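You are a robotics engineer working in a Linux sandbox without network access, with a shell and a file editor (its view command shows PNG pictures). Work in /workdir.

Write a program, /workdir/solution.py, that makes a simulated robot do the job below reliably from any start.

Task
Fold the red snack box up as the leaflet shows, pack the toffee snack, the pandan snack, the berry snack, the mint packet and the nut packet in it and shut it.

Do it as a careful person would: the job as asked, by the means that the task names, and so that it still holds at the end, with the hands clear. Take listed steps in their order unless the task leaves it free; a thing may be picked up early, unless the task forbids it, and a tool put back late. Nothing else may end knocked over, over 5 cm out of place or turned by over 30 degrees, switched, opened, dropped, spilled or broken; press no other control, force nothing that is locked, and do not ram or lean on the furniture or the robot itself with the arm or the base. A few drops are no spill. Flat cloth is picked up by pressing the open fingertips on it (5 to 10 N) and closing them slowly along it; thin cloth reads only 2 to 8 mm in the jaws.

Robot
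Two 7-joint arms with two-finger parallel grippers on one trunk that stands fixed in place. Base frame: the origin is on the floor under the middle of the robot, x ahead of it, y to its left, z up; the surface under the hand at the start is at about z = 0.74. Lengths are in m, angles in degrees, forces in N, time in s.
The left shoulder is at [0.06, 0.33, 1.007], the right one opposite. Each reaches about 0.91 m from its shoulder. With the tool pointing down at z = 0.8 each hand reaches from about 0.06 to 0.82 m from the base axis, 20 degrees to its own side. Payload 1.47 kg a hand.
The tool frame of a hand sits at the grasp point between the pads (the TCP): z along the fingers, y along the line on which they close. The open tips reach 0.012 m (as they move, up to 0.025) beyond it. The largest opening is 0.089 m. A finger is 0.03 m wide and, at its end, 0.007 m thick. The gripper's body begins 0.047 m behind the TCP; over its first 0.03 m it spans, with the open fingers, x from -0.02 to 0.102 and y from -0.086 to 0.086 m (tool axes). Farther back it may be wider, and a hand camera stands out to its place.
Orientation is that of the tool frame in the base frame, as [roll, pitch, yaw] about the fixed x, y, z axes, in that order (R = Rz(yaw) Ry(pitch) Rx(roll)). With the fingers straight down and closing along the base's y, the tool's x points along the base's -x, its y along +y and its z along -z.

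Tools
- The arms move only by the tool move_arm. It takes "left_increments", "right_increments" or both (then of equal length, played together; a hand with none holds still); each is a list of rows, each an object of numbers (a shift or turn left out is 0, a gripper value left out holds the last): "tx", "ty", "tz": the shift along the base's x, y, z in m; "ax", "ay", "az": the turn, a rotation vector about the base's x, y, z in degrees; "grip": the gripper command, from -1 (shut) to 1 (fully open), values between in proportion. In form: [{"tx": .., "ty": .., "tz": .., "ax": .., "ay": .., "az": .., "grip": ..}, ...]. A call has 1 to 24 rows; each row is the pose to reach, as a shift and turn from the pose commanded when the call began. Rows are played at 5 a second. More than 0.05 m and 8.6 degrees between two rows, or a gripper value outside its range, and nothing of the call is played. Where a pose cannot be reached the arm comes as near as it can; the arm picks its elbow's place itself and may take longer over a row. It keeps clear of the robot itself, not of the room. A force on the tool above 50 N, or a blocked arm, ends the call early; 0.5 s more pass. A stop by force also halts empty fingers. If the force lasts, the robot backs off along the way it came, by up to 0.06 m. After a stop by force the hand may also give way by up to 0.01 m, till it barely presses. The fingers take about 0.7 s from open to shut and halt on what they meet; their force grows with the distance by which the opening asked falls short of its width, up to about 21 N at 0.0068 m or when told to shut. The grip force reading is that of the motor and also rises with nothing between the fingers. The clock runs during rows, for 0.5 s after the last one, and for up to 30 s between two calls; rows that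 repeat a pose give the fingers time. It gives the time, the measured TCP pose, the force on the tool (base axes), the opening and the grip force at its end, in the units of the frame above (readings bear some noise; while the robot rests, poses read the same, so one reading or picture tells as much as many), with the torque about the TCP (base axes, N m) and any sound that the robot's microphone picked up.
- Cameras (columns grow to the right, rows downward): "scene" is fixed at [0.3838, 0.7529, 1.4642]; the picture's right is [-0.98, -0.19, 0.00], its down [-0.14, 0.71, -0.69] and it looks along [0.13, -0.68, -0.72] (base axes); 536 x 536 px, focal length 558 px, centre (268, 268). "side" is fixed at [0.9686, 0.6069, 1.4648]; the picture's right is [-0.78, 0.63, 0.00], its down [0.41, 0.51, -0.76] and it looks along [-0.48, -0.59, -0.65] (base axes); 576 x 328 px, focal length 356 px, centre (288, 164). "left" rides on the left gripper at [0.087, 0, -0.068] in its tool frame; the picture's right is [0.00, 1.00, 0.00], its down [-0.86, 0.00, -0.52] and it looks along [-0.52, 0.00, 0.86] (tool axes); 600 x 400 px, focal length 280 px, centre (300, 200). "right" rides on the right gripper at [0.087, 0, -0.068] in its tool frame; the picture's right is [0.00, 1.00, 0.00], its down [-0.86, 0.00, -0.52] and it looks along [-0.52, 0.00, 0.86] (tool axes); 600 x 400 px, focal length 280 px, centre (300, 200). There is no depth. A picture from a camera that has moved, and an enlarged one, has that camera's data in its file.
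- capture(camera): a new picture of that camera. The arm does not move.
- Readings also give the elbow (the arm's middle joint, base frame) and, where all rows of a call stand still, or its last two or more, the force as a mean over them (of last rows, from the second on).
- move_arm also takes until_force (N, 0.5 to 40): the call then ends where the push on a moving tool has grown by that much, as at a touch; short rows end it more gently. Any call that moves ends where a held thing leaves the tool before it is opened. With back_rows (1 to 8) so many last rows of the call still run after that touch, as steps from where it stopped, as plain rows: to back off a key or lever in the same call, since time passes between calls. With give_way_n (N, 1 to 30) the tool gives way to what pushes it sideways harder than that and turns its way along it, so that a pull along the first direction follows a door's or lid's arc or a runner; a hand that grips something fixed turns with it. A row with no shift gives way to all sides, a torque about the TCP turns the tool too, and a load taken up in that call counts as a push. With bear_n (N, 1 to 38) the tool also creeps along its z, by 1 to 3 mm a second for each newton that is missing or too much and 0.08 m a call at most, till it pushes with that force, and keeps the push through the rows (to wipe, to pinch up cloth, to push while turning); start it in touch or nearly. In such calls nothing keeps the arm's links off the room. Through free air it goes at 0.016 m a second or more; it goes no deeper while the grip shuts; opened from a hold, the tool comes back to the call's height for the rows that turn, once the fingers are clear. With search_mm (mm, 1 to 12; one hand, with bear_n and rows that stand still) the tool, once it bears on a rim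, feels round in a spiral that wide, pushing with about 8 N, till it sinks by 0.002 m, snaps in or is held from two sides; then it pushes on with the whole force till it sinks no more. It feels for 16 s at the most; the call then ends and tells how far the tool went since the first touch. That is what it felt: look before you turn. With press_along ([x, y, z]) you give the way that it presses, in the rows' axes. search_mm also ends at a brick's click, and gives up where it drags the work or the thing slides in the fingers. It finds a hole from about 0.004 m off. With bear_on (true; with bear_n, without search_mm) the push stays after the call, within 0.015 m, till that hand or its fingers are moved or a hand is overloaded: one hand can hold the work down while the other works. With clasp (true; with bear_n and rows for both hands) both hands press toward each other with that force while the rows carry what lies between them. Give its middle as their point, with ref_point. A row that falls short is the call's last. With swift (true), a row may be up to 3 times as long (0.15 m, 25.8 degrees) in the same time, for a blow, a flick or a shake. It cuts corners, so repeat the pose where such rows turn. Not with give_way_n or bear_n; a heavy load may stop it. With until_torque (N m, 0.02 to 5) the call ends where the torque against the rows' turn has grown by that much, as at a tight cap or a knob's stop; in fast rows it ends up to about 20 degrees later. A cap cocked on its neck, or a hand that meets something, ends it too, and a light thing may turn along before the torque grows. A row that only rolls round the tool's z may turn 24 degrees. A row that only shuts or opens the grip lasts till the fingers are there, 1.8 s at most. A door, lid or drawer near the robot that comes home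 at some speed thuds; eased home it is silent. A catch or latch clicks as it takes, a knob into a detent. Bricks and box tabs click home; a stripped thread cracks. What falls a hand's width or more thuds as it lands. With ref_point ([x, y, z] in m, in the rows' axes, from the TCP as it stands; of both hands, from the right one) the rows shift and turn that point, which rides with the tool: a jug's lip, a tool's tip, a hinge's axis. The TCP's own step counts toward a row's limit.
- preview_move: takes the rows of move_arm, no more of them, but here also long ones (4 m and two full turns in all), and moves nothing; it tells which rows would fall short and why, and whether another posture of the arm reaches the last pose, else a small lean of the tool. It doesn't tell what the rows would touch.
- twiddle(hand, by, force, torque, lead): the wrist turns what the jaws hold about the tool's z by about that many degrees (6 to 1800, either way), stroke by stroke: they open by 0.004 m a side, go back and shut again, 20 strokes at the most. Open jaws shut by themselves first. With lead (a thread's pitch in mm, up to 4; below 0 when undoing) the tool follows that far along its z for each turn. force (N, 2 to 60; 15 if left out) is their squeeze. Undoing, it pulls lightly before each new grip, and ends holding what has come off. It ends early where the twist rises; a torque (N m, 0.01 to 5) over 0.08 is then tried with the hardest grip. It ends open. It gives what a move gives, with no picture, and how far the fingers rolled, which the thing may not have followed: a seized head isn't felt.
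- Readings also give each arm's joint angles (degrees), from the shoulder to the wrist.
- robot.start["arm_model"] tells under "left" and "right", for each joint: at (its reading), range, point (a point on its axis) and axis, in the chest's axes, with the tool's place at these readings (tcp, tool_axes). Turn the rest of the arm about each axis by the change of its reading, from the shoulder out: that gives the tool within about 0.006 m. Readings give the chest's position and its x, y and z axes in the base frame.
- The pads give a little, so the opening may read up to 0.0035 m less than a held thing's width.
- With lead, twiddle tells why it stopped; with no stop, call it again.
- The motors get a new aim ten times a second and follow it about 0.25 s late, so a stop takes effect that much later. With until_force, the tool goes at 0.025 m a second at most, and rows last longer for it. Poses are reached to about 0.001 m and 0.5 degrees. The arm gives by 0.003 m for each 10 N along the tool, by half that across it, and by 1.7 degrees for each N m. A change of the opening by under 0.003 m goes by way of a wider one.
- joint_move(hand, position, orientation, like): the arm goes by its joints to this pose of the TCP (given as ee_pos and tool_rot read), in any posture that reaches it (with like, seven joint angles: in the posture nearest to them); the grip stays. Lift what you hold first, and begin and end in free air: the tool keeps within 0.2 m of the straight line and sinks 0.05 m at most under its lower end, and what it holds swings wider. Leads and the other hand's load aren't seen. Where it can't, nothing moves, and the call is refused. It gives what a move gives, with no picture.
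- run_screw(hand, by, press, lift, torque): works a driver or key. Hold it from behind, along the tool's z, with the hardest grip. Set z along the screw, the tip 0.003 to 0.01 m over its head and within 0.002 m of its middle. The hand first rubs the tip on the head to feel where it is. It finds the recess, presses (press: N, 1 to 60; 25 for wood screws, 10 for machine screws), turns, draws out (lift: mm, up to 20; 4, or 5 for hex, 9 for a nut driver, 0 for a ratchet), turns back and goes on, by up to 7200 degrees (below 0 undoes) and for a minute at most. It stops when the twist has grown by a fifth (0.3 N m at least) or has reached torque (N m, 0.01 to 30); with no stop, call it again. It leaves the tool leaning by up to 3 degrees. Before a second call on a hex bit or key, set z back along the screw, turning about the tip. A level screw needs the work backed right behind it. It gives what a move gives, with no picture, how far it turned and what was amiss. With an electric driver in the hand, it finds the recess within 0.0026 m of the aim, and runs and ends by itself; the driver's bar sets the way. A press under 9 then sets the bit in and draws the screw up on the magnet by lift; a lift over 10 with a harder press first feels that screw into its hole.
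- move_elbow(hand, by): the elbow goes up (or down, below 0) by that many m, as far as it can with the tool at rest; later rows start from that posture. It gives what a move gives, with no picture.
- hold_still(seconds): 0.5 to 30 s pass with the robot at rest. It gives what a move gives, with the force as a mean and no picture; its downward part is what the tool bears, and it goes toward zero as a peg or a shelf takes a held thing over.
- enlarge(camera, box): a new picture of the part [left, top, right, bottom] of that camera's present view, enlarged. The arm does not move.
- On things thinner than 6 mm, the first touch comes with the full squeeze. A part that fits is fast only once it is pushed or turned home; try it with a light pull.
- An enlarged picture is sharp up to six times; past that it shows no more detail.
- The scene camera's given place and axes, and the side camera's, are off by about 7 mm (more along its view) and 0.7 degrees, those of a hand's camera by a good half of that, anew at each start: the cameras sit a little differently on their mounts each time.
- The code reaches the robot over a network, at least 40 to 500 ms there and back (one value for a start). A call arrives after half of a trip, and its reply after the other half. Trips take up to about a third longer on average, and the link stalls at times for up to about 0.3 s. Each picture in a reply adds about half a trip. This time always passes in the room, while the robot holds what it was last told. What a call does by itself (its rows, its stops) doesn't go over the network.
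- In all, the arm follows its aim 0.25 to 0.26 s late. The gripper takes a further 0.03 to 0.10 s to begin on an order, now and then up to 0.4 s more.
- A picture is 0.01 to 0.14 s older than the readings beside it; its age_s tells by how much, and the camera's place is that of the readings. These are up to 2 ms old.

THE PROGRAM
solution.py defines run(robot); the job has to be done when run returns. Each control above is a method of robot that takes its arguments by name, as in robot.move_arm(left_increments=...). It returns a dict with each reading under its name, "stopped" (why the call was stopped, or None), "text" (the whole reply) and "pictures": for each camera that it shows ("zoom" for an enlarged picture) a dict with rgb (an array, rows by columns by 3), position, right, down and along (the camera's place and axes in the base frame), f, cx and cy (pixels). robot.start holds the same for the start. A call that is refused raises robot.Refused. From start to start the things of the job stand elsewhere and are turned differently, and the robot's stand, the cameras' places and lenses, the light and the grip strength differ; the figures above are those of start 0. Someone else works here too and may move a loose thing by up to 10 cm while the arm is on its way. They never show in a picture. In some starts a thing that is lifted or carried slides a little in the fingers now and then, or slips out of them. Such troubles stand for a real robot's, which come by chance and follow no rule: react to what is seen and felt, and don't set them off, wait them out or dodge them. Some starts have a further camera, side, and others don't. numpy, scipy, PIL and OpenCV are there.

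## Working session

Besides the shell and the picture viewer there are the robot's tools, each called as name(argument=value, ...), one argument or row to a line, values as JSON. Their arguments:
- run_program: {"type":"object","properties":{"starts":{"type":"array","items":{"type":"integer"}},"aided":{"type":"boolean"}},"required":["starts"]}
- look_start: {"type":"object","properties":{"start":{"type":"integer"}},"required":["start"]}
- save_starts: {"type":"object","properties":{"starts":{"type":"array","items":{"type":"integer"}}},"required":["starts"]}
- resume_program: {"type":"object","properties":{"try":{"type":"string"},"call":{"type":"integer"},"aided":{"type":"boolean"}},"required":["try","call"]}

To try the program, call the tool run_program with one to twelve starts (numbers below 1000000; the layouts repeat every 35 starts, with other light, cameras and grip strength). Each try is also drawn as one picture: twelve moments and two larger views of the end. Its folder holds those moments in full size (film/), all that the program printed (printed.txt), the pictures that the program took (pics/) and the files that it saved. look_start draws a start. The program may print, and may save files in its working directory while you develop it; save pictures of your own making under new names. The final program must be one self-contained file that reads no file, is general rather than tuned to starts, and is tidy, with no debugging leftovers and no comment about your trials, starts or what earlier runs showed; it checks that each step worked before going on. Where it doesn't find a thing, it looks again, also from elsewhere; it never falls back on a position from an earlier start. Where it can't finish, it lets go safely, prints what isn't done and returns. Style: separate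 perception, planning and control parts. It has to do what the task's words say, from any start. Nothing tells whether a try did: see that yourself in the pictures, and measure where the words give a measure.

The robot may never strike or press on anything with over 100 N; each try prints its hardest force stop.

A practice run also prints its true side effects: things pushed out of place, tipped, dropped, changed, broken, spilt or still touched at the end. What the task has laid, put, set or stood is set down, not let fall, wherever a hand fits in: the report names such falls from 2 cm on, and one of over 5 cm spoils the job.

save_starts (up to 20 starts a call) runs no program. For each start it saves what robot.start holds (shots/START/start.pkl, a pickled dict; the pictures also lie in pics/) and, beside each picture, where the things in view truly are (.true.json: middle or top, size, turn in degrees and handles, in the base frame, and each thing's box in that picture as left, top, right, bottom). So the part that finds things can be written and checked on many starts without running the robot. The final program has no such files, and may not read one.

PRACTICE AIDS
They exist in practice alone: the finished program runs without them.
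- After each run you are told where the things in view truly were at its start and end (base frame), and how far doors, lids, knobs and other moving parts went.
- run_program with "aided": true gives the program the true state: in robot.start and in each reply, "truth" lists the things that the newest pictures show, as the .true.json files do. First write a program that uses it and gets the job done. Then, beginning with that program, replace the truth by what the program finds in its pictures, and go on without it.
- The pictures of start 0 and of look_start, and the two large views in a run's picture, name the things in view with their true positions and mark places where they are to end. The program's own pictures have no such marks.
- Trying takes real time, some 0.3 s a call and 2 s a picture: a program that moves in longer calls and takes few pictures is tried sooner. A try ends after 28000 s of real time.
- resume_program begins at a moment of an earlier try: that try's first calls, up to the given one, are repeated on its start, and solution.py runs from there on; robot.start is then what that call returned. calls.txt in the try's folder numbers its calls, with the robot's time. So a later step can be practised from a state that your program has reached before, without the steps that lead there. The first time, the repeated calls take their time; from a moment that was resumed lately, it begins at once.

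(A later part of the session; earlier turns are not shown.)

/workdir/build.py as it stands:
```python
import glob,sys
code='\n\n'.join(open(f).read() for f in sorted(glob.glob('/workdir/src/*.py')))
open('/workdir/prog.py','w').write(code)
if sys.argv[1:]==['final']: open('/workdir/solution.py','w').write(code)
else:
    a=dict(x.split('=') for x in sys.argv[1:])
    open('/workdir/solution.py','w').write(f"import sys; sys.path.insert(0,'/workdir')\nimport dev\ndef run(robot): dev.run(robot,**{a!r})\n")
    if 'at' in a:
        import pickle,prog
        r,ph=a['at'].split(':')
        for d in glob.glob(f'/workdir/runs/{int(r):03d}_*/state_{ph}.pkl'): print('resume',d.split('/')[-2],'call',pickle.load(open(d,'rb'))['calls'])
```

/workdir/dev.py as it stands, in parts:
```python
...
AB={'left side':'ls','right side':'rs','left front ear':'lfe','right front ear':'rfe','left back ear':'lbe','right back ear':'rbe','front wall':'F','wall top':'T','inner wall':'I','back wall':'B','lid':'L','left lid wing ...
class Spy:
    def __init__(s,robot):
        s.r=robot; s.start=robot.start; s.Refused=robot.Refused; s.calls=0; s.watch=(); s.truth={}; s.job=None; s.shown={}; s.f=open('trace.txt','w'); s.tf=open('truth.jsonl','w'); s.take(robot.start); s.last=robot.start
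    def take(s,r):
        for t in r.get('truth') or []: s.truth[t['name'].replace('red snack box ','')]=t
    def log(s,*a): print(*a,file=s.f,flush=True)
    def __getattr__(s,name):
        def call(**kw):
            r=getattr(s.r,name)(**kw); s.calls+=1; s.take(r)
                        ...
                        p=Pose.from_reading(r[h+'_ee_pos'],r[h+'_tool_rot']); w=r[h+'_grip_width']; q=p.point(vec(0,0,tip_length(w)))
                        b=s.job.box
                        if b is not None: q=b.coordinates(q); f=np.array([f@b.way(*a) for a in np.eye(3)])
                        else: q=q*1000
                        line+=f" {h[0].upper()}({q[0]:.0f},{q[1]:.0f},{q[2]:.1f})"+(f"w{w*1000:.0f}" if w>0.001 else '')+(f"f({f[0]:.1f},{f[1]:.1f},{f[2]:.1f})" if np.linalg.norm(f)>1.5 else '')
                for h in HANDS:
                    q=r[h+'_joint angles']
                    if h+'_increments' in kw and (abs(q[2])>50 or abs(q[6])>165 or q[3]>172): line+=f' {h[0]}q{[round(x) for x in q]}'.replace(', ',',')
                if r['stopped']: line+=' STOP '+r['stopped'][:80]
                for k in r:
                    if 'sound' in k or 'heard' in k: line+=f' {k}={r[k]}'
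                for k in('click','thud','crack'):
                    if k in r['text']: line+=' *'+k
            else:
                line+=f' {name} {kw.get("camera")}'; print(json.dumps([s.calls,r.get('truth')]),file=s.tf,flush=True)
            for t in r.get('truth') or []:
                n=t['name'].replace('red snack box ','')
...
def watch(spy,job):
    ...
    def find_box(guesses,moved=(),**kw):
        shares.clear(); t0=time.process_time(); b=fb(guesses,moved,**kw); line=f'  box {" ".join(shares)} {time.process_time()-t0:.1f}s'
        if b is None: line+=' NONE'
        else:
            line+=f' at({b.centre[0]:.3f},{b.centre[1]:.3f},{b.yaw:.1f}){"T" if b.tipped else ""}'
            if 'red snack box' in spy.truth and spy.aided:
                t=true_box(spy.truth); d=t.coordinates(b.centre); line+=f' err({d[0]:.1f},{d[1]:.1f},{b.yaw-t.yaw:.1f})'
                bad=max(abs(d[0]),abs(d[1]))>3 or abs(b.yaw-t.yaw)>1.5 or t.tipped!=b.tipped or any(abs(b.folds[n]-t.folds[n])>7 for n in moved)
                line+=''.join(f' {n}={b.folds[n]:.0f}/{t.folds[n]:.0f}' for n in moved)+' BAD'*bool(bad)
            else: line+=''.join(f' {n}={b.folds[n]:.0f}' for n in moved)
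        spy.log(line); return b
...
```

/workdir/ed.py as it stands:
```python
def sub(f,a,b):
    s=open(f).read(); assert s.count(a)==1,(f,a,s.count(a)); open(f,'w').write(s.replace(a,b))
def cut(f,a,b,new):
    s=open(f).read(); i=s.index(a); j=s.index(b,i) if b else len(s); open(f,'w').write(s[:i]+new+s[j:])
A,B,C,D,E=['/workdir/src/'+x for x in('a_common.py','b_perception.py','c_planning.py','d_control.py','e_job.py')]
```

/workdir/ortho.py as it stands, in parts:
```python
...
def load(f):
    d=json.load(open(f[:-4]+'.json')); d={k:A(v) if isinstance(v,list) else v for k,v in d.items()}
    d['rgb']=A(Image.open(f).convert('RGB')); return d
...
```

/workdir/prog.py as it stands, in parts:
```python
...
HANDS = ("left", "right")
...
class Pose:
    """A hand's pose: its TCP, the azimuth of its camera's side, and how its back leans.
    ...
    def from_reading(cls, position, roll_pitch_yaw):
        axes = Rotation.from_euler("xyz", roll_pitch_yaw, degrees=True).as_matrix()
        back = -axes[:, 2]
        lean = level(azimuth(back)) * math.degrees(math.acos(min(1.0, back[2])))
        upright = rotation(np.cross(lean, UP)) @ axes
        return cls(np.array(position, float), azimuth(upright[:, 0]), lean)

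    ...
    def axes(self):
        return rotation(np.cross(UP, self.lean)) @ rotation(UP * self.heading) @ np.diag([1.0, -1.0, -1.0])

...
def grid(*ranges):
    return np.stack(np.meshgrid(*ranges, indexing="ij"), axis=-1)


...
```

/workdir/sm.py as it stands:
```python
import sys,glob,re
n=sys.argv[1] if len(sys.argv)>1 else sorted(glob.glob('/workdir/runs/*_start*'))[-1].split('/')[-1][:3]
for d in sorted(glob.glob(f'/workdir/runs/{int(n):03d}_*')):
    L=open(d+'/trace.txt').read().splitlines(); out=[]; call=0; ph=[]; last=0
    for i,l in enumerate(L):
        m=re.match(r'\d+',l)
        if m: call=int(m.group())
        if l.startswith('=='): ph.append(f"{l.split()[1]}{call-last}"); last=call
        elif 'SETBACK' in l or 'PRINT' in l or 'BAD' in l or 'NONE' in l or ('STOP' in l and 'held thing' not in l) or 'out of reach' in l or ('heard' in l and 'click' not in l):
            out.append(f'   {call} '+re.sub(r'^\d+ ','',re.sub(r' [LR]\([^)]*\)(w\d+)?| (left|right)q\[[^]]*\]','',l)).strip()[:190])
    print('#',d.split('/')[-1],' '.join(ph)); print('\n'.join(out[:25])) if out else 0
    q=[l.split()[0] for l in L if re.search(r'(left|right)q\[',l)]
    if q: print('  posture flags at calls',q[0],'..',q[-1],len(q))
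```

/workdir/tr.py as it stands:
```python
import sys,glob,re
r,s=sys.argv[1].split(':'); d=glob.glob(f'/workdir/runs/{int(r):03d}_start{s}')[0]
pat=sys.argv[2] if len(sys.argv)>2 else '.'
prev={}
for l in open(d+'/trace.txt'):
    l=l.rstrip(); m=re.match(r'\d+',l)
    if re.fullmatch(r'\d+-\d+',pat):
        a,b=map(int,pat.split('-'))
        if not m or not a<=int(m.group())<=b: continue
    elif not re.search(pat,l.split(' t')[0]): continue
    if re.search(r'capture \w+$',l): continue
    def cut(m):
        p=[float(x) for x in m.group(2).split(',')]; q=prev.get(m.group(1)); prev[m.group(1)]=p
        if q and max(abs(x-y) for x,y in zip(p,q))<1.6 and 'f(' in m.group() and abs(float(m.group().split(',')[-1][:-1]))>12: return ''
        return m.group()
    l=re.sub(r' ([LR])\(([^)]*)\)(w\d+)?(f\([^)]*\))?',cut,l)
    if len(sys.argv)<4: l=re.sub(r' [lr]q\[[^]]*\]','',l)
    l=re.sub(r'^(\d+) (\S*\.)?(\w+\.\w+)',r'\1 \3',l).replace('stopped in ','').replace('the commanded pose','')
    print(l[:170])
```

```bash
cd /workdir; python tr.py 65:14 165-400 | cut -c1-190 | head -50; tail -3 runs/065_start14/trace.txt
```

```text
165 glide._call t380 L(-3,34,132.8) R(2,-218,131.8)
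166 glide._call t382 L(-3,32,12.9) R(2,-218,132.0)
167 press._call t384 L(-2,35,9.2)f(-2.1,1.8,11.6)
168 press._call t385
171 glide._call t387 R(1,-143,83.5)
172 lock_front._call t392 R(1,-54,71.6)f(-0.8,0.5,1.2) I=71 T=26 F=70 rfe=86 lfe=86
173 _roll._call t393 R(1,-52,70.9)
174 _roll._call t394 R(1,-43,60.5)f(-1.5,-0.3,7.3) I=80 T=29 F=75 rfe=90 lfe=90
175 _roll._call t396 R(1,-36,45.6)f(-0.4,0.3,2.8) I=92 T=33 F=83 ls=87
176 _roll._call t397 R(1,-33,32.3)f(-1.3,0.7,2.4) I=101 T=35 F=86 rs=88
177 _roll._call t398 R(0,-45,20.8)f(-1.5,3.1,1.8) I=122 F=89 ls=89
178 _roll._call t400 R(1,-53,17.8)f(-0.2,7.1,-0.3) I=127 T=40
179 _roll._call t401 R(-0,-55,27.5)f(-0.5,8.0,-0.3) T=43
180 lock_front._call t405 R(-1,-57,28.6)f(-2.2,3.3,2.5) box[0.432, -0.033, 0.741]1/0 I=124 T=38
181 _press_home._call t406 R(0,-62,25.4)f(-4.8,13.8,9.9) box[0.432, -0.034, 0.741]2/0 I=127 T=44
182 _press_home._call t408 R(2,-64,17.7)f(-0.7,11.0,7.2) I=124 T=54
183 _press_home._call t409 R(2,-65,13.0)f(0.2,14.1,7.9) I=121 T=58
184 _press_home._call t410 R(2,-65,11.0)f(-1.5,12.2,11.9)
185 _press_home._call t411 I=119 T=60
186 _press_home._call t412 I=108 T=72
187 _press_home._call t414 heard=click, click *click I=100 T=80 | heard: click, click
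188 _press_home._call t415
189 _press_home._call t416 I=97 T=82
190 lock_front._call t419 R(0,-46,85.3) box[0.432, -0.035, 0.741]1/0 T=79 I=100
191 unpress._call t421 L(-1,31,40.4)
192 glide._call t426 L(-0,225,216.4)w89 R(1,-81,217.6)w89
193 glide._call t427 L(-0,226,216.2)w89 R(1,-82,217.6)w89
196 inspect.look_from.look capture scene
  box 386/70 0.1s at(0.433,-0.034,1.4) err(1.0,0.9,0.4) front wall=85/90
== front right back ear=81 left back ear=82 left front ear=90 inner wall=100 wall top=79 front wall=90 left side=89 right front ear=90 right side=89
```

View /workdir/pics/a.jpg

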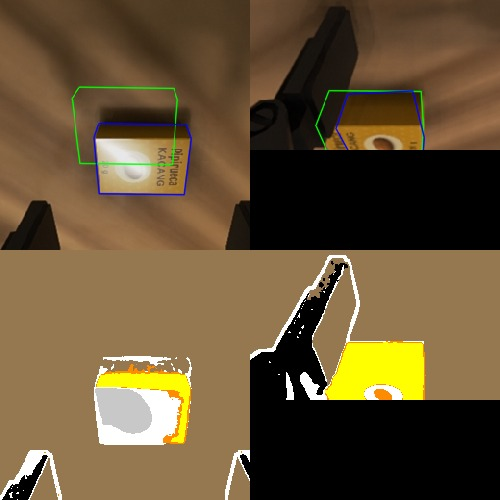

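```bash
cd /workdir && python tr.py 62:104 34-44 | cut -c1-200; grep -A1 -E "^(37[3-8]) " runs/061_start24/trace.txt | cut -c1-160
```

```text
35 glide._call t62 R(-253,-404,201.8)w48
36 glide._call t65 L(225,367,68.0)w76
38 glide._call t66 L(226,366,39.4)w76 nut[0.622, 0.497, 0.75]-37/0
39 _grasp._call t68 L(224,367,10.0)w76 nut[0.607, 0.524, 0.75]-36/0
41 _grasp._call t70 L(224,368,90.9)w76
42 glide._call t73 L(192,459,69.5)w76
44 glide._call t76 L(203,455,40.3)w76
373 travel.glide._call t659 L(145,487,126.9)w77
374 travel.glide._call t660 L(144,486,69.0)w77f(0.3,1.4,0.6)
375 pick._look_for.look capture left nut[0.627, 0.36, 0.75]-140/0
  snack nut packet NONE
376 pick.seek_snack.look capture left nut[0.637, 0.385, 0.75]-140/0
377 pick.seek_snack.look capture right
378 pick.seek_snack.look capture scene
379 travel.glide._call t663 L(166,534,67.5)w77
```

```bash
cd /workdir
cat > e6.py <<'EOF'
from ed import *
sub('dev.py',"class Spy:",'''PARTS=[((-.03,-.052,-.16),(.03,.052,-.047)),((-.056,-.018,-.12),(-.03,.018,-.075)),((.07,-.02,-.1),(.11,.02,-.06)),((-.015,-.013,-.02),(.015,.013,.024)),((-.012,-.052,-.047),(.012,.052,-.025)),((-.042,-.042,-.25),(.042,.042,-.16))]
PTS=[grid(*[np.linspace(a,b,max(2,int((b-a)/.008))) for a,b in zip(*p)]).reshape(-1,3) for p in PARTS]
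def clearance(r):
    a,b=[Pose.from_reading(r[h+'_ee_pos'],r[h+'_tool_rot']) for h in HANDS]
    if np.linalg.norm(a.position-b.position)>.3: return 1,0,0
    return min((np.linalg.norm(np.maximum(np.maximum(lo-q,q-hi),0),axis=1).min(),i,j) for i,P in enumerate(PTS) for q in [(a.position+P@a.axes.T-b.position)@b.axes] for j,(lo,hi) in enumerate(PARTS))
class Spy:''')
sub('dev.py',"                if r['stopped']: line+=","                c=clearance(r)\n                if c[0]<.012: line+=f' CLOSE{c[0]*1000:.0f}:{c[1]}{c[2]}'\n                if r['stopped']: line+=")
sub('sm.py',"or ('STOP' in l and 'held thing' not in l)","or 'CLOSE' in l or ('STOP' in l and 'held thing' not in l and 'changed by as much' not in l)")
sub('dev.py',"bad=max(abs(d[0]),abs(d[1]))>3 or","bad=max(abs(d[0]),abs(d[1]))>(4 if spy.calls else 9) or")
sub('dev.py',"+r['stopped'][:80]","+r['stopped'].replace('(the readings are from after the stop)','')[11:130].split(';')[0]")
EOF
python e6.py && rm e6.py; python build.py; python -c "
import dev,pickle,time
st=pickle.load(open('shots/0/start.pkl','rb')); st['left_ee_pos']=[.48,-.08,.98]; t=time.time(); print(dev.clearance(st),time.time()-t)"
```

```text
(np.float64(0.017800000000000003), 0, 0) 0.001703023910522461
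```

run_program(
  starts=[27,28,29,31,34,55,54,37,39,40,35,51],
  aided=true,
)

```text
start 27: the program ran to its end; ended at 851 s after 425 calls; force stops 1, the hardest at 50 N; side effects: none; picture: runs/066_start27/film.png
truly, at the start (base frame, m): red snack box middle [0.593, -0.135, 0.741], turned 12.0 degrees; toffee snack middle [0.76, -0.387, 0.749], turned -62.0 degrees; red snack box inside top [0.593, -0.134, 0.743], turned 12.0 degrees; pandan snack middle [0.574, -0.549, 0.749], turned 3.0 degrees; berry snack middle [0.653, -0.405, 0.749], turned 116.0 degrees; mint packet middle [0.488, 0.263, 0.749], turned -53.0 degrees; nut packet middle [0.697, 0.255, 0.75], turned -116.0 degrees; red snack box left lid wing middle [0.443, 0.052, 0.741], turned to 0.0 degrees (shut 90.0, open 0.0); red snack box lid middle [0.549, 0.071, 0.741], turned to 0.0 degrees (shut 90.0, open 0.0); red snack box left back ear middle [0.455, -0.055, 0.741], turned to 0.0 degrees (shut 90.0, open 0.0); red snack box lid flap middle [0.528, 0.167, 0.741], turned to 0.0 degrees (shut 90.0, open 0.0); red snack box back wall middle [0.57, -0.029, 0.741], turned to -0.0 degrees (shut 90.0, open 0.0); red snack box right lid wing middle [0.653, 0.097, 0.741], turned to 0.0 degrees (shut 90.0, open 0.0); red snack box left side middle [0.478, -0.16, 0.741], turned to 0.0 degrees (shut 90.0, open 0.0); red snack box right back ear middle [0.686, -0.005, 0.741], turned to 0.0 degrees (shut 90.0, open 0.0); red snack box left front ear middle [0.5, -0.265, 0.741], turned to -0.0 degrees (shut 90.0, open 0.0)
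truly, at the end (base frame, m): red snack box middle [0.537, -0.148, 0.741], turned 2.0 degrees; toffee snack middle [0.573, -0.133, 0.752], turned 92.0 degrees; red snack box inside top [0.537, -0.146, 0.743], turned 2.0 degrees; pandan snack middle [0.504, -0.143, 0.752], turned 92.0 degrees; berry snack middle [0.572, -0.137, 0.77], turned -87.0 degrees; mint packet middle [0.506, -0.164, 0.77], turned -88.0 degrees; nut packet middle [0.504, -0.115, 0.771], turned 92.0 degrees; red snack box wall top middle [0.54, -0.227, 0.795], turned to 80.9 degrees (shut 90.0, open 0.0); red snack box lid middle [0.537, -0.141, 0.794], turned to 92.3 degrees (shut 90.0, open 0.0); red snack box left front ear middle [0.477, -0.229, 0.768], turned to 89.6 degrees (shut 90.0, open 0.0); red snack box lid flap middle [0.539, -0.218, 0.772], turned to 87.4 degrees (shut 90.0, open 0.0); red snack box inner wall middle [0.54, -0.223, 0.769], turned to 98.3 degrees (shut 90.0, open 0.0); red snack box front wall middle [0.54, -0.23, 0.768], turned to 89.5 degrees (shut 90.0, open 0.0); red snack box left lid wing middle [0.451, -0.147, 0.774], turned to 93.5 degrees (shut 90.0, open 0.0); red snack box left side middle [0.445, -0.151, 0.768], turned to 89.5 degrees (shut 90.0, open 0.0); red snack box right front ear middle [0.602, -0.224, 0.768], turned to 89.6 degrees (shut 90.0, open 0.0)
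truly, parts that move: red snack box left lid wing turns from 90 (shut) to 0 (open) degrees: 0 at the start, 0 to 160.3 on the way, 93.5 at the end; red snack box lid turns from 90 (shut) to 0 (open) degrees: 0 at the start, -0.1 to 92.4 on the way, 92.3 at the end; red snack box left back ear turns from 90 (shut) to 0 (open) degrees: 0 at the start, -25.8 to 144.4 on the way, 89.5 at the end; red snack box lid flap turns from 90 (shut) to 0 (open) degrees: 0 at the start, 0 to 129.5 on the way, 87.4 at the end; red snack box back wall turns from 90 (shut) to 0 (open) degrees: -0 at the start, -0.2 to 90.1 on the way, 87.6 at the end; red snack box right lid wing turns from 90 (shut) to 0 (open) degrees: 0 at the start, 0 to 166.1 on the way, 96.9 at the end; red snack box left side turns from 90 (shut) to 0 (open) degrees: 0 at the start, 0 to 145.6 on the way, 89.5 at the end; red snack box right back ear turns from 90 (shut) to 0 (open) degrees: 0 at the start, -30.6 to 146.4 on the way, 89.5 at the end

start 28: the program ran to its end; ended at 751 s after 452 calls; force stops 1, the hardest at 50 N; side effects: none; picture: runs/066_start28/film.png
truly, at the start (base frame, m): red snack box middle [0.479, 0.086, 0.741], turned 31.0 degrees; toffee snack middle [0.384, -0.26, 0.749], turned -76.0 degrees; red snack box inside top [0.479, 0.088, 0.743], turned 31.0 degrees; pandan snack middle [0.53, -0.286, 0.749], turned -80.0 degrees; berry snack middle [0.625, -0.258, 0.749], turned 40.0 degrees; mint packet middle [0.461, 0.487, 0.749], turned -148.0 degrees; nut packet middle [0.636, 0.405, 0.75], turned -8.0 degrees; red snack box right back ear middle [0.526, 0.239, 0.741], turned to 0.0 degrees (shut 90.0, open 0.0); red snack box right lid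 wing middle [0.462, 0.326, 0.741], turned to 0.0 degrees (shut 90.0, open 0.0); red snack box left front ear middle [0.433, -0.067, 0.741], turned to -0.0 degrees (shut 90.0, open 0.0); red snack box right side middle [0.581, 0.147, 0.741], turned to -0.0 degrees (shut 90.0, open 0.0); red snack box back wall middle [0.424, 0.179, 0.741], turned to -0.0 degrees (shut 90.0, open 0.0); red snack box lid middle [0.371, 0.268, 0.741], turned to -0.0 degrees (shut 90.0, open 0.0); red snack box inner wall middle [0.565, -0.058, 0.741], turned to -0.0 degrees (shut 90.0, open 0.0); red snack box wall top middle [0.55, -0.033, 0.741], turned to -0.0 degrees (shut 90.0, open 0.0); red snack box front wall middle [0.535, -0.007, 0.741], turned to -0.0 degrees (shut 90.0, open 0.0)
truly, at the end (base frame, m): red snack box middle [0.43, -0.014, 0.741], turned 1.0 degrees; toffee snack middle [0.463, -0.002, 0.752], turned 92.0 degrees; red snack box inside top [0.43, -0.012, 0.743], turned 1.0 degrees; pandan snack middle [0.396, -0.005, 0.752], turned 92.0 degrees; berry snack middle [0.463, -0.004, 0.77], turned 91.0 degrees; mint packet middle [0.397, -0.029, 0.77], turned 92.0 degrees; nut packet middle [0.394, 0.018, 0.771], turned -89.0 degrees; red snack box wall top middle [0.432, -0.093, 0.795], turned to 80.9 degrees (shut 90.0, open 0.0); red snack box lid middle [0.429, -0.007, 0.791], turned to 94.6 degrees (shut 90.0, open 0.0); red snack box inner wall middle [0.431, -0.089, 0.769], turned to 98.2 degrees (shut 90.0, open 0.0); red snack box front wall middle [0.432, -0.096, 0.768], turned to 89.5 degrees (shut 90.0, open 0.0); red snack box lid flap middle [0.431, -0.084, 0.766], turned to 85.2 degrees (shut 90.0, open 0.0); red snack box left front ear middle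 [0.369, -0.094, 0.768], turned to 89.6 degrees (shut 90.0, open 0.0); red snack box right front ear middle [0.494, -0.091, 0.768], turned to 89.6 degrees (shut 90.0, open 0.0); red snack box left lid wing middle [0.344, -0.012, 0.771], turned to 92.7 degrees (shut 90.0, open 0.0); red snack box right lid wing middle [0.514, -0.008, 0.771], turned to 96.4 degrees (shut 90.0, open 0.0)
truly, parts that move: red snack box right back ear turns from 90 (shut) to 0 (open) degrees: 0 at the start, -30.4 to 145.7 on the way, 84.4 at the end; red snack box right lid wing turns from 90 (shut) to 0 (open) degrees: 0 at the start, 0 to 166.8 on the way, 96.4 at the end; red snack box left front ear turns from 90 (shut) to 0 (open) degrees: -0 at the start, -41.6 to 141.9 on the way, 89.6 at the end; red snack box right side turns from 90 (shut) to 0 (open) degrees: -0 at the start, -0 to 147.6 on the way, 88.8 at the end; red snack box back wall turns from 90 (shut) to 0 (open) degrees: -0 at the start, -0.1 to 88.6 on the way, 87.8 at the end; red snack box lid turns from 90 (shut) to 0 (open) degrees: -0 at the start, -0.1 to 94.6 on the way, 94.6 at the end; red snack box inner wall turns from 90 (shut) to 0 (open) degrees: -0 at the start, -0 to 123.2 on the way, 98.2 at the end; red snack box wall top turns from 90 (shut) to 0 (open) degrees: -0 at the start, -0 to 81.9 on the way, 80.9 at the end

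start 29: the program ran to its end; ended at 778 s after 417 calls; force stops 0; side effects: none; picture: runs/066_start29/film.png
truly, at the start (base frame, m): red snack box middle [0.545, 0.028, 0.741], turned -10.0 degrees; toffee snack middle [0.492, -0.267, 0.749], turned 53.0 degrees; red snack box inside top [0.545, 0.029, 0.743], turned -10.0 degrees; pandan snack middle [0.675, -0.36, 0.749], turned -68.0 degrees; berry snack middle [0.682, -0.211, 0.749], turned -113.0 degrees; mint packet middle [0.688, 0.415, 0.749], turned -86.0 degrees; nut packet middle [0.767, 0.483, 0.75], turned -85.0 degrees; red snack box inner wall middle [0.514, -0.137, 0.741], turned to -0.0 degrees (shut 90.0, open 0.0); red snack box wall top middle [0.519, -0.108, 0.741], turned to -0.0 degrees (shut 90.0, open 0.0); red snack box front wall middle [0.525, -0.079, 0.741], turned to -0.0 degrees (shut 90.0, open 0.0); red snack box left front ear middle [0.409, -0.057, 0.741], turned to -0.0 degrees (shut 90.0, open 0.0); red snack box right front ear middle [0.641, -0.1, 0.741], turned to -0.0 degrees (shut 90.0, open 0.0); red snack box left back ear middle [0.448, 0.155, 0.741], turned to 0.0 degrees (shut 90.0, open 0.0); red snack box left side middle [0.428, 0.049, 0.741], turned to -0.0 degrees (shut 90.0, open 0.0); red snack box left lid wing middle [0.478, 0.258, 0.741], turned to 0.0 degrees (shut 90.0, open 0.0); red snack box back wall middle [0.564, 0.134, 0.741], turned to -0.0 degrees (shut 90.0, open 0.0)
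truly, at the end (base frame, m): red snack box middle [0.536, -0.009, 0.741], turned -2.0 degrees; toffee snack middle [0.569, 0.0, 0.752], turned 88.0 degrees; red snack box inside top [0.536, -0.007, 0.743], turned -2.0 degrees; pandan snack middle [0.503, 0.0, 0.752], turned 89.0 degrees; berry snack middle [0.569, 0.001, 0.77], turned -92.0 degrees; mint packet middle [0.501, -0.026, 0.77], turned 89.0 degrees; nut packet middle [0.503, 0.025, 0.771], turned 89.0 degrees; red snack box wall top middle [0.534, -0.087, 0.795], turned to 80.9 degrees (shut 90.0, open 0.0); red snack box left front ear middle [0.471, -0.085, 0.768], turned to 89.6 degrees (shut 90.0, open 0.0); red snack box lid middle [0.536, -0.001, 0.795], turned to 92.0 degrees (shut 90.0, open 0.0); red snack box lid flap middle [0.534, -0.079, 0.773], turned to 87.7 degrees (shut 90.0, open 0.0); red snack box inner wall middle [0.534, -0.083, 0.769], turned to 98.3 degrees (shut 90.0, open 0.0); red snack box front wall middle [0.534, -0.09, 0.768], turned to 89.5 degrees (shut 90.0, open 0.0); red snack box left lid wing middle [0.45, -0.002, 0.775], turned to 93.0 degrees (shut 90.0, open 0.0); red snack box left side middle [0.444, -0.006, 0.768], turned to 89.5 degrees (shut 90.0, open 0.0); red snack box right front ear middle [0.596, -0.089, 0.768], turned to 89.6 degrees (shut 90.0, open 0.0)
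truly, parts that move: red snack box inner wall turns from 90 (shut) to 0 (open) degrees: -0 at the start, -0 to 122.7 on the way, 98.3 at the end; red snack box wall top turns from 90 (shut) to 0 (open) degrees: -0 at the start, -0 to 81.6 on the way, 80.9 at the end; red snack box front wall turns from 90 (shut) to 0 (open) degrees: -0 at the start, -0 to 93.3 on the way, 89.5 at the end; red snack box left front ear turns from 90 (shut) to 0 (open) degrees: -0 at the start, -35 to 137.8 on the way, 89.6 at the end; red snack box right front ear turns from 90 (shut) to 0 (open) degrees: -0 at the start, -28.1 to 138.8 on the way, 89.6 at the end; red snack box left back ear turns from 90 (shut) to 0 (open) degrees: 0 at the start, -35 to 146.7 on the way, 89.5 at the end; red snack box left side turns from 90 (shut) to 0 (open) degrees: -0 at the start, -0 to 148.6 on the way, 89.5 at the end; red snack box left lid wing turns from 90 (shut) to 0 (open) degrees: 0 at the start, 0 to 159.8 on the way, 93 at the end

start 31: the program ran to its end; ended at 719 s after 406 calls; force stops 0; side effects: none; picture: runs/066_start31/film.png
truly, at the start (base frame, m): red snack box middle [0.534, -0.062, 0.741], turned -4.0 degrees; toffee snack middle [0.5, -0.444, 0.749], turned -60.0 degrees; red snack box inside top [0.534, -0.061, 0.743], turned -4.0 degrees; pandan snack middle [0.812, -0.373, 0.749], turned -138.0 degrees; berry snack middle [0.625, -0.377, 0.749], turned 91.0 degrees; mint packet middle [0.547, 0.343, 0.749], turned 47.0 degrees; nut packet middle [0.601, 0.494, 0.75], turned -25.0 degrees; red snack box left back ear middle [0.424, 0.054, 0.741], turned to 0.0 degrees (shut 90.0, open 0.0); red snack box left lid wing middle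 [0.443, 0.16, 0.741], turned to 0.0 degrees (shut 90.0, open 0.0); red snack box left side middle [0.416, -0.054, 0.741], turned to -0.0 degrees (shut 90.0, open 0.0); red snack box lid middle [0.55, 0.148, 0.741], turned to 0.0 degrees (shut 90.0, open 0.0); red snack box back wall middle [0.542, 0.046, 0.741], turned to -0.0 degrees (shut 90.0, open 0.0); red snack box lid flap middle [0.557, 0.246, 0.741], turned to 0.0 degrees (shut 90.0, open 0.0); red snack box left front ear middle [0.408, -0.161, 0.741], turned to -0.0 degrees (shut 90.0, open 0.0); red snack box right lid wing middle [0.657, 0.144, 0.741], turned to 0.0 degrees (shut 90.0, open 0.0); red snack box right back ear middle [0.66, 0.036, 0.741], turned to 0.0 degrees (shut 90.0, open 0.0)
truly, at the end (base frame, m): red snack box middle [0.538, -0.103, 0.741], turned -3.0 degrees; toffee snack middle [0.575, -0.097, 0.752], turned 87.0 degrees; red snack box inside top [0.538, -0.101, 0.743], turned -3.0 degrees; pandan snack middle [0.505, -0.093, 0.752], turned -93.0 degrees; berry snack middle [0.574, -0.094, 0.77], turned -92.0 degrees; mint packet middle [0.504, -0.114, 0.77], turned -93.0 degrees; nut packet middle [0.508, -0.068, 0.771], turned -93.0 degrees; red snack box wall top middle [0.534, -0.181, 0.795], turned to 77.9 degrees (shut 90.0, open 0.0); red snack box left front ear middle [0.471, -0.177, 0.768], turned to 89.6 degrees (shut 90.0, open 0.0); red snack box lid middle [0.538, -0.095, 0.795], turned to 92.0 degrees (shut 90.0, open 0.0); red snack box lid flap middle [0.534, -0.173, 0.773], turned to 87.7 degrees (shut 90.0, open 0.0); red snack box inner wall middle [0.534, -0.177, 0.77], turned to 101.1 degrees (shut 90.0, open 0.0); red snack box front wall middle [0.533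, -0.184, 0.768], turned to 89.6 degrees (shut 90.0, open 0.0); red snack box left lid wing middle [0.452, -0.094, 0.775], turned to 93.3 degrees (shut 90.0, open 0.0); red snack box left side middle [0.446, -0.097, 0.768], turned to 89.6 degrees (shut 90.0, open 0.0); red snack box right front ear middle [0.596, -0.184, 0.768], turned to 89.6 degrees (shut 90.0, open 0.0)
truly, parts that move: red snack box left back ear turns from 90 (shut) to 0 (open) degrees: 0 at the start, -29.4 to 144.6 on the way, 89.5 at the end; red snack box left lid wing turns from 90 (shut) to 0 (open) degrees: 0 at the start, 0 to 160.8 on the way, 93.3 at the end; red snack box left side turns from 90 (shut) to 0 (open) degrees: -0 at the start, -0 to 147.3 on the way, 89.6 at the end; red snack box lid turns from 90 (shut) to 0 (open) degrees: 0 at the start, -0.1 to 92.1 on the way, 92 at the end; red snack box back wall turns from 90 (shut) to 0 (open) degrees: -0 at the start, -0.1 to 90.5 on the way, 87.6 at the end; red snack box lid flap turns from 90 (shut) to 0 (open) degrees: 0 at the start, 0 to 130.2 on the way, 87.7 at the end; red snack box left front ear turns from 90 (shut) to 0 (open) degrees: -0 at the start, -29.5 to 139 on the way, 89.6 at the end; red snack box right lid wing turns from 90 (shut) to 0 (open) degrees: 0 at the start, 0 to 165.8 on the way, 95.8 at the end

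start 34: the program ran to its end; ended at 768 s after 406 calls; force stops 1, the hardest at 50 N; side effects: none; picture: runs/066_start34/film.png
truly, at the start (base frame, m): red snack box middle [0.526, 0.035, 0.741], turned 14.0 degrees; toffee snack middle [0.43, -0.242, 0.749], turned -57.0 degrees; red snack box inside top [0.525, 0.037, 0.743], turned 14.0 degrees; pandan snack middle [0.62, -0.362, 0.749], turned -91.0 degrees; berry snack middle [0.72, -0.28, 0.749], turned 113.0 degrees; mint packet middle [0.462, 0.462, 0.749], turned 78.0 degrees; nut packet middle [0.652, 0.445, 0.75], turned -36.0 degrees; red snack box lid middle [0.473, 0.239, 0.741], turned to 0.0 degrees (shut 90.0, open 0.0); red snack box inner wall middle [0.568, -0.127, 0.741], turned to -0.0 degrees (shut 90.0, open 0.0); red snack box lid flap middle [0.449, 0.335, 0.741], turned to 0.0 degrees (shut 90.0, open 0.0); red snack box left front ear middle [0.438, -0.099, 0.741], turned to -0.0 degrees (shut 90.0, open 0.0); red snack box wall top middle [0.56, -0.099, 0.741], turned to -0.0 degrees (shut 90.0, open 0.0); red snack box left lid wing middle [0.368, 0.216, 0.741], turned to 0.0 degrees (shut 90.0, open 0.0); red snack box right lid wing middle [0.576, 0.269, 0.741], turned to 0.0 degrees (shut 90.0, open 0.0); red snack box back wall middle [0.499, 0.14, 0.741], turned to -0.0 degrees (shut 90.0, open 0.0); red snack box front wall middle [0.553, -0.07, 0.741], turned to -0.0 degrees (shut 90.0, open 0.0)
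truly, at the end (base frame, m): red snack box middle [0.478, -0.016, 0.741], turned 1.0 degrees; toffee snack middle [0.515, -0.006, 0.752], turned 91.0 degrees; red snack box inside top [0.478, -0.014, 0.743], turned 1.0 degrees; pandan snack middle [0.446, -0.007, 0.752], turned 91.0 degrees; mint packet middle [0.448, -0.029, 0.77], turned -88.0 degrees; nut packet middle [0.445, 0.017, 0.771], turned -89.0 degrees; red snack box wall top middle [0.48, -0.094, 0.795], turned to 77.8 degrees (shut 90.0, open 0.0); red snack box lid middle [0.478, -0.009, 0.792], turned to 94.4 degrees (shut 90.0, open 0.0); red snack box inner wall middle [0.48, -0.091, 0.77], turned to 101.3 degrees (shut 90.0, open 0.0); red snack box front wall middle [0.48, -0.098, 0.768], turned to 89.6 degrees (shut 90.0, open 0.0); red snack box lid flap middle [0.48, -0.086, 0.767], turned to 85.4 degrees (shut 90.0, open 0.0); red snack box left front ear middle [0.418, -0.096, 0.768], turned to 89.6 degrees (shut 90.0, open 0.0); red snack box right front ear middle [0.542, -0.093, 0.768], turned to 89.6 degrees (shut 90.0, open 0.0); red snack box right lid wing middle [0.563, -0.01, 0.771], turned to 96.0 degrees (shut 90.0, open 0.0); red snack box left lid wing middle [0.392, -0.013, 0.771], turned to 93.1 degrees (shut 90.0, open 0.0); red snack box left side middle [0.387, -0.018, 0.768], turned to 89.7 degrees (shut 90.0, open 0.0)
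truly, parts that move: red snack box lid turns from 90 (shut) to 0 (open) degrees: 0 at the start, -0.3 to 94.4 on the way, 94.4 at the end; red snack box inner wall turns from 90 (shut) to 0 (open) degrees: -0 at the start, -0 to 123.4 on the way, 101.3 at the end; red snack box lid flap turns from 90 (shut) to 0 (open) degrees: 0 at the start, 0 to 128.4 on the way, 85.4 at the end; red snack box left front ear turns from 90 (shut) to 0 (open) degrees: -0 at the start, -31.3 to 139.7 on the way, 89.6 at the end; red snack box wall top turns from 90 (shut) to 0 (open) degrees: -0 at the start, -0 to 81.4 on the way, 77.8 at the end; red snack box left lid wing turns from 90 (shut) to 0 (open) degrees: 0 at the start, 0 to 160.1 on the way, 93.1 at the end; red snack box right lid wing turns from 90 (shut) to 0 (open) degrees: 0 at the start, 0 to 165.7 on the way, 96 at the end; red snack box back wall turns from 90 (shut) to 0 (open) degrees: -0 at the start, -0.1 to 88.5 on the way, 87.8 at the end

start 55: the program ran to its end; ended at 769 s after 446 calls; force stops 0; side effects: none; picture: runs/066_start55/film.png
truly, at the start (base frame, m): red snack box middle [0.564, 0.114, 0.741], turned 37.0 degrees; toffee snack middle [0.485, -0.218, 0.749], turned -60.0 degrees; red snack box inside top [0.563, 0.115, 0.743], turned 37.0 degrees; pandan snack middle [0.676, -0.243, 0.749], turned -68.0 degrees; berry snack middle [0.708, -0.114, 0.749], turned 71.0 degrees; mint packet middle [0.628, 0.457, 0.749], turned -165.0 degrees; nut packet middle [0.742, 0.533, 0.75], turned -124.0 degrees; red snack box lid middle [0.438, 0.284, 0.741], turned to 0.0 degrees (shut 90.0, open 0.0); red snack box right lid wing middle [0.522, 0.35, 0.741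], turned to 0.0 degrees (shut 90.0, open 0.0); red snack box lid flap middle [0.379, 0.363, 0.741], turned to 0.0 degrees (shut 90.0, open 0.0); red snack box back wall middle [0.499, 0.201, 0.741], turned to -0.0 degrees (shut 90.0, open 0.0); red snack box right back ear middle [0.595, 0.27, 0.741], turned to 0.0 degrees (shut 90.0, open 0.0); red snack box left lid wing middle [0.35, 0.222, 0.741], turned to 0.0 degrees (shut 90.0, open 0.0); red snack box left front ear middle [0.533, -0.043, 0.741], turned to -0.0 degrees (shut 90.0, open 0.0); red snack box left back ear middle [0.405, 0.13, 0.741], turned to 0.0 degrees (shut 90.0, open 0.0); red snack box right side middle [0.659, 0.184, 0.741], turned to -0.0 degrees (shut 90.0, open 0.0)
truly, at the end (base frame, m): red snack box middle [0.535, -0.017, 0.741], turned 1.0 degrees; toffee snack middle [0.569, -0.005, 0.752], turned 91.0 degrees; red snack box inside top [0.535, -0.015, 0.743], turned 1.0 degrees; pandan snack middle [0.5, -0.005, 0.752], turned 91.0 degrees; berry snack middle [0.569, -0.005, 0.77], turned 92.0 degrees; mint packet middle [0.5, -0.031, 0.77], turned 92.0 degrees; nut packet middle [0.5, 0.016, 0.771], turned 91.0 degrees; red snack box wall top middle [0.536, -0.095, 0.795], turned to 76.6 degrees (shut 90.0, open 0.0); red snack box lid middle [0.535, -0.009, 0.794], turned to 92.8 degrees (shut 90.0, open 0.0); red snack box left front ear middle [0.473, -0.096, 0.768], turned to 89.6 degrees (shut 90.0, open 0.0); red snack box lid flap middle [0.536, -0.087, 0.771], turned to 87.0 degrees (shut 90.0, open 0.0); red snack box inner wall middle [0.536, -0.091, 0.77], turned to 102.4 degrees (shut 90.0, open 0.0); red snack box front wall middle [0.536, -0.098, 0.768], turned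 to 89.6 degrees (shut 90.0, open 0.0); red snack box left lid wing middle [0.449, -0.014, 0.773], turned to 92.6 degrees (shut 90.0, open 0.0); red snack box left side middle [0.443, -0.018, 0.768], turned to 89.6 degrees (shut 90.0, open 0.0); red snack box right front ear middle [0.598, -0.094, 0.768], turned to 89.6 degrees (shut 90.0, open 0.0)
truly, parts that move: red snack box lid turns from 90 (shut) to 0 (open) degrees: 0 at the start, -0.1 to 93.3 on the way, 92.8 at the end; red snack box right lid wing turns from 90 (shut) to 0 (open) degrees: 0 at the start, 0 to 165.6 on the way, 96 at the end; red snack box lid flap turns from 90 (shut) to 0 (open) degrees: 0 at the start, 0 to 129.8 on the way, 87 at the end; red snack box back wall turns from 90 (shut) to 0 (open) degrees: -0 at the start, -0.1 to 89.7 on the way, 87.7 at the end; red snack box right back ear turns from 90 (shut) to 0 (open) degrees: 0 at the start, -28 to 144.6 on the way, 89.5 at the end; red snack box left lid wing turns from 90 (shut) to 0 (open) degrees: 0 at the start, 0 to 159.9 on the way, 92.6 at the end; red snack box left front ear turns from 90 (shut) to 0 (open) degrees: -0 at the start, -27.9 to 139.1 on the way, 89.6 at the end; red snack box left back ear turns from 90 (shut) to 0 (open) degrees: 0 at the start, -27.9 to 145.3 on the way, 84.2 at the end

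start 54: the program ran to its end; ended at 806 s after 445 calls; force stops 0; side effects: none; picture: runs/066_start54/film.png
truly, at the start (base frame, m): red snack box middle [0.603, -0.002, 0.741], turned 11.0 degrees; toffee snack middle [0.507, -0.207, 0.749], turned -94.0 degrees; red snack box inside top [0.603, 0.0, 0.743], turned 11.0 degrees; pandan snack middle [0.674, -0.269, 0.749], turned -86.0 degrees; berry snack middle [0.804, -0.254, 0.749], turned 1.0 degrees; mint packet middle [0.533, 0.402, 0.749], turned -75.0 degrees; nut packet middle [0.619, 0.438, 0.75], turned -38.0 degrees; red snack box left front ear middle [0.509, -0.13, 0.741], turned to -0.0 degrees (shut 90.0, open 0.0); red snack box left side middle [0.487, -0.025, 0.741], turned to 0.0 degrees (shut 90.0, open 0.0); red snack box left lid wing middle [0.456, 0.188, 0.741], turned to 0.0 degrees (shut 90.0, open 0.0); red snack box left back ear middle [0.466, 0.08, 0.741], turned to 0.0 degrees (shut 90.0, open 0.0); red snack box front wall middle [0.625, -0.108, 0.741], turned to -0.0 degrees (shut 90.0, open 0.0); red snack box wall top middle [0.63, -0.137, 0.741], turned to -0.0 degrees (shut 90.0, open 0.0); red snack box inner wall middle [0.636, -0.166, 0.741], turned to -0.0 degrees (shut 90.0, open 0.0); red snack box lid middle [0.562, 0.205, 0.741], turned to -0.0 degrees (shut 90.0, open 0.0); red snack box back wall middle [0.582, 0.104, 0.741], turned to -0.0 degrees (shut 90.0, open 0.0)
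truly, at the end (base frame, m): red snack box middle [0.585, -0.078, 0.741], turned 2.0 degrees; toffee snack middle [0.619, -0.067, 0.752], turned -88.0 degrees; red snack box inside top [0.585, -0.076, 0.743], turned 2.0 degrees; pandan snack middle [0.55, -0.07, 0.752], turned 92.0 degrees; berry snack middle [0.617, -0.068, 0.77], turned 93.0 degrees; mint packet middle [0.551, -0.096, 0.77], turned -88.0 degrees; nut packet middle [0.549, -0.047, 0.771], turned -87.0 degrees; red snack box wall top middle [0.588, -0.157, 0.795], turned to 78.2 degrees (shut 90.0, open 0.0); red snack box lid middle [0.584, -0.071, 0.795], turned to 92.0 degrees (shut 90.0, open 0.0); red snack box lid flap middle [0.587, -0.148, 0.774], turned to 87.8 degrees (shut 90.0, open 0.0); red snack box left front ear middle [0.525, -0.159, 0.768], turned to 89.6 degrees (shut 90.0, open 0.0); red snack box inner wall middle [0.587, -0.153, 0.77], turned to 100.9 degrees (shut 90.0, open 0.0); red snack box front wall middle [0.588, -0.16, 0.768], turned to 89.6 degrees (shut 90.0, open 0.0); red snack box left lid wing middle [0.498, -0.078, 0.775], turned to 92.2 degrees (shut 90.0, open 0.0); red snack box left side middle [0.493, -0.082, 0.768], turned to 89.5 degrees (shut 90.0, open 0.0); red snack box right front ear middle [0.65, -0.154, 0.768], turned to 89.6 degrees (shut 90.0, open 0.0)
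truly, parts that move: red snack box left front ear turns from 90 (shut) to 0 (open) degrees: -0 at the start, -27.1 to 139.2 on the way, 89.6 at the end; red snack box left side turns from 90 (shut) to 0 (open) degrees: 0 at the start, 0 to 146.1 on the way, 89.5 at the end; red snack box left lid wing turns from 90 (shut) to 0 (open) degrees: 0 at the start, 0 to 159.3 on the way, 92.2 at the end; red snack box left back ear turns from 90 (shut) to 0 (open) degrees: 0 at the start, -27 to 146.1 on the way, 89.5 at the end; red snack box front wall turns from 90 (shut) to 0 (open) degrees: -0 at the start, -0 to 93 on the way, 89.6 at the end; red snack box wall top turns from 90 (shut) to 0 (open) degrees: -0 at the start, -0 to 81.7 on the way, 78.2 at the end; red snack box inner wall turns from 90 (shut) to 0 (open) degrees: -0 at the start, -0 to 122.3 on the way, 100.9 at the end; red snack box lid turns from 90 (shut) to 0 (open) degrees: -0 at the start, -0.1 to 92 on the way, 92 at the end

start 37: the program ran to its end; ended at 804 s after 455 calls; force stops 1, the hardest at 50 N; side effects: none; picture: runs/066_start37/film.png
truly, at the start (base frame, m): red snack box middle [0.625, 0.04, 0.741], turned 9.0 degrees; toffee snack middle [0.509, -0.27, 0.749], turned -83.0 degrees; red snack box inside top [0.625, 0.041, 0.743], turned 9.0 degrees; pandan snack middle [0.57, -0.26, 0.749], turned -90.0 degrees; berry snack middle [0.659, -0.216, 0.749], turned 22.0 degrees; mint packet middle [0.547, 0.504, 0.749], turned -172.0 degrees; nut packet middle [0.762, 0.514, 0.75], turned 53.0 degrees; red snack box left lid wing middle [0.485, 0.235, 0.741], turned to 0.0 degrees (shut 90.0, open 0.0); red snack box lid middle [0.592,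 0.248, 0.741], turned to 0.0 degrees (shut 90.0, open 0.0); red snack box left back ear middle [0.492, 0.127, 0.741], turned to 0.0 degrees (shut 90.0, open 0.0); red snack box lid flap middle [0.576, 0.346, 0.741], turned to 0.0 degrees (shut 90.0, open 0.0); red snack box back wall middle [0.608, 0.147, 0.741], turned to -0.0 degrees (shut 90.0, open 0.0); red snack box left front ear middle [0.526, -0.085, 0.741], turned to -0.0 degrees (shut 90.0, open 0.0); red snack box right lid wing middle [0.697, 0.269, 0.741], turned to 0.0 degrees (shut 90.0, open 0.0); red snack box left side middle [0.508, 0.021, 0.741], turned to 0.0 degrees (shut 90.0, open 0.0); red snack box wall top middle [0.647, -0.097, 0.741], turned to -0.0 degrees (shut 90.0, open 0.0)
truly, at the end (base frame, m): red snack box middle [0.536, -0.015, 0.741], turned 1.0 degrees; toffee snack middle [0.572, -0.004, 0.752], turned -89.0 degrees; red snack box inside top [0.536, -0.013, 0.743], turned 1.0 degrees; pandan snack middle [0.503, -0.005, 0.752], turned -89.0 degrees; berry snack middle [0.572, -0.006, 0.77], turned 91.0 degrees; mint packet middle [0.504, -0.028, 0.77], turned 91.0 degrees; nut packet middle [0.503, 0.02, 0.771], turned -88.0 degrees; red snack box wall top middle [0.537, -0.094, 0.795], turned to 80.2 degrees (shut 90.0, open 0.0); red snack box left front ear middle [0.475, -0.094, 0.768], turned to 89.6 degrees (shut 90.0, open 0.0); red snack box lid middle [0.536, -0.008, 0.795], turned to 92.2 degrees (shut 90.0, open 0.0); red snack box lid flap middle [0.537, -0.085, 0.773], turned to 87.5 degrees (shut 90.0, open 0.0); red snack box inner wall middle [0.537, -0.09, 0.77], turned to 98.9 degrees (shut 90.0, open 0.0); red snack box front wall middle [0.538, -0.097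, 0.768], turned to 89.6 degrees (shut 90.0, open 0.0); red snack box left lid wing middle [0.45, -0.013, 0.774], turned to 93.0 degrees (shut 90.0, open 0.0); red snack box left side middle [0.445, -0.016, 0.768], turned to 89.6 degrees (shut 90.0, open 0.0); red snack box right front ear middle [0.6, -0.093, 0.768], turned to 89.6 degrees (shut 90.0, open 0.0)
truly, parts that move: red snack box left lid wing turns from 90 (shut) to 0 (open) degrees: 0 at the start, 0 to 160.2 on the way, 93 at the end; red snack box lid turns from 90 (shut) to 0 (open) degrees: 0 at the start, -0.2 to 92.2 on the way, 92.2 at the end; red snack box left back ear turns from 90 (shut) to 0 (open) degrees: 0 at the start, -40.5 to 146.2 on the way, 89.5 at the end; red snack box lid flap turns from 90 (shut) to 0 (open) degrees: 0 at the start, 0 to 129.4 on the way, 87.5 at the end; red snack box back wall turns from 90 (shut) to 0 (open) degrees: -0 at the start, -0.1 to 90.5 on the way, 87.6 at the end; red snack box left front ear turns from 90 (shut) to 0 (open) degrees: -0 at the start, -40.5 to 140.6 on the way, 89.6 at the end; red snack box right lid wing turns from 90 (shut) to 0 (open) degrees: 0 at the start, 0 to 168.3 on the way, 97.6 at the end; red snack box left side turns from 90 (shut) to 0 (open) degrees: 0 at the start, 0 to 150 on the way, 89.6 at the end

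start 39: the program ran to its end; ended at 879 s after 416 calls; force stops 0; side effects: none; picture: runs/066_start39/film.png
truly, at the start (base frame, m): red snack box middle [0.649, -0.008, 0.741], turned -5.0 degrees; toffee snack middle [0.54, -0.321, 0.749], turned 126.0 degrees; red snack box inside top [0.649, -0.006, 0.743], turned -5.0 degrees; pandan snack middle [0.686, -0.296, 0.749], turned -89.0 degrees; berry snack middle [0.774, -0.226, 0.749], turned -100.0 degrees; mint packet middle [0.783, 0.432, 0.749], turned 10.0 degrees; nut packet middle [0.644, 0.42, 0.75], turned 114.0 degrees; red snack box left lid wing middle [0.559, 0.215, 0.741], turned to 0.0 degrees (shut 90.0, open 0.0); red snack box left back ear middle [0.54, 0.109, 0.741], turned to 0.0 degrees (shut 90.0, open 0.0); red snack box lid middle [0.666, 0.203, 0.741], turned to 0.0 degrees (shut 90.0, open 0.0); red snack box lid flap middle [0.674, 0.301, 0.741], turned to 0.0 degrees (shut 90.0, open 0.0); red snack box back wall middle [0.658, 0.1, 0.741], turned to -0.0 degrees (shut 90.0, open 0.0); red snack box left side middle [0.531, 0.002, 0.741], turned to 0.0 degrees (shut 90.0, open 0.0); red snack box right lid wing middle [0.773, 0.198, 0.741], turned to 0.0 degrees (shut 90.0, open 0.0); red snack box right back ear middle [0.775, 0.09, 0.741], turned to 0.0 degrees (shut 90.0, open 0.0); red snack box left front ear middle [0.523, -0.106, 0.741], turned to -0.0 degrees (shut 90.0, open 0.0)
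truly, at the end (base frame, m): red snack box middle [0.584, -0.075, 0.741], turned -2.0 degrees; toffee snack middle [0.619, -0.065, 0.752], turned -92.0 degrees; red snack box inside top [0.584, -0.073, 0.743], turned -2.0 degrees; pandan snack middle [0.55, -0.065, 0.752], turned -92.0 degrees; berry snack middle [0.62, -0.067, 0.77], turned -90.0 degrees; mint packet middle [0.551, -0.09, 0.77], turned -91.0 degrees; nut packet middle [0.55, -0.042, 0.771], turned 89.0 degrees; red snack box wall top middle [0.582, -0.153, 0.795], turned to 80.0 degrees (shut 90.0, open 0.0); red snack box lid middle [0.585, -0.068, 0.795], turned to 91.8 degrees (shut 90.0, open 0.0); red snack box left front ear middle [0.52, -0.152, 0.768], turned to 89.6 degrees (shut 90.0, open 0.0); red snack box lid flap middle [0.582, -0.145, 0.774], turned to 87.9 degrees (shut 90.0, open 0.0); red snack box inner wall middle [0.582, -0.15, 0.77], turned to 99.1 degrees (shut 90.0, open 0.0); red snack box front wall middle [0.582, -0.157, 0.768], turned to 89.6 degrees (shut 90.0, open 0.0); red snack box left lid wing middle [0.499, -0.069, 0.775], turned to 93.4 degrees (shut 90.0, open 0.0); red snack box left side middle [0.493, -0.072, 0.768], turned to 89.5 degrees (shut 90.0, open 0.0); red snack box right front ear middle [0.645, -0.155, 0.768], turned to 89.6 degrees (shut 90.0, open 0.0)
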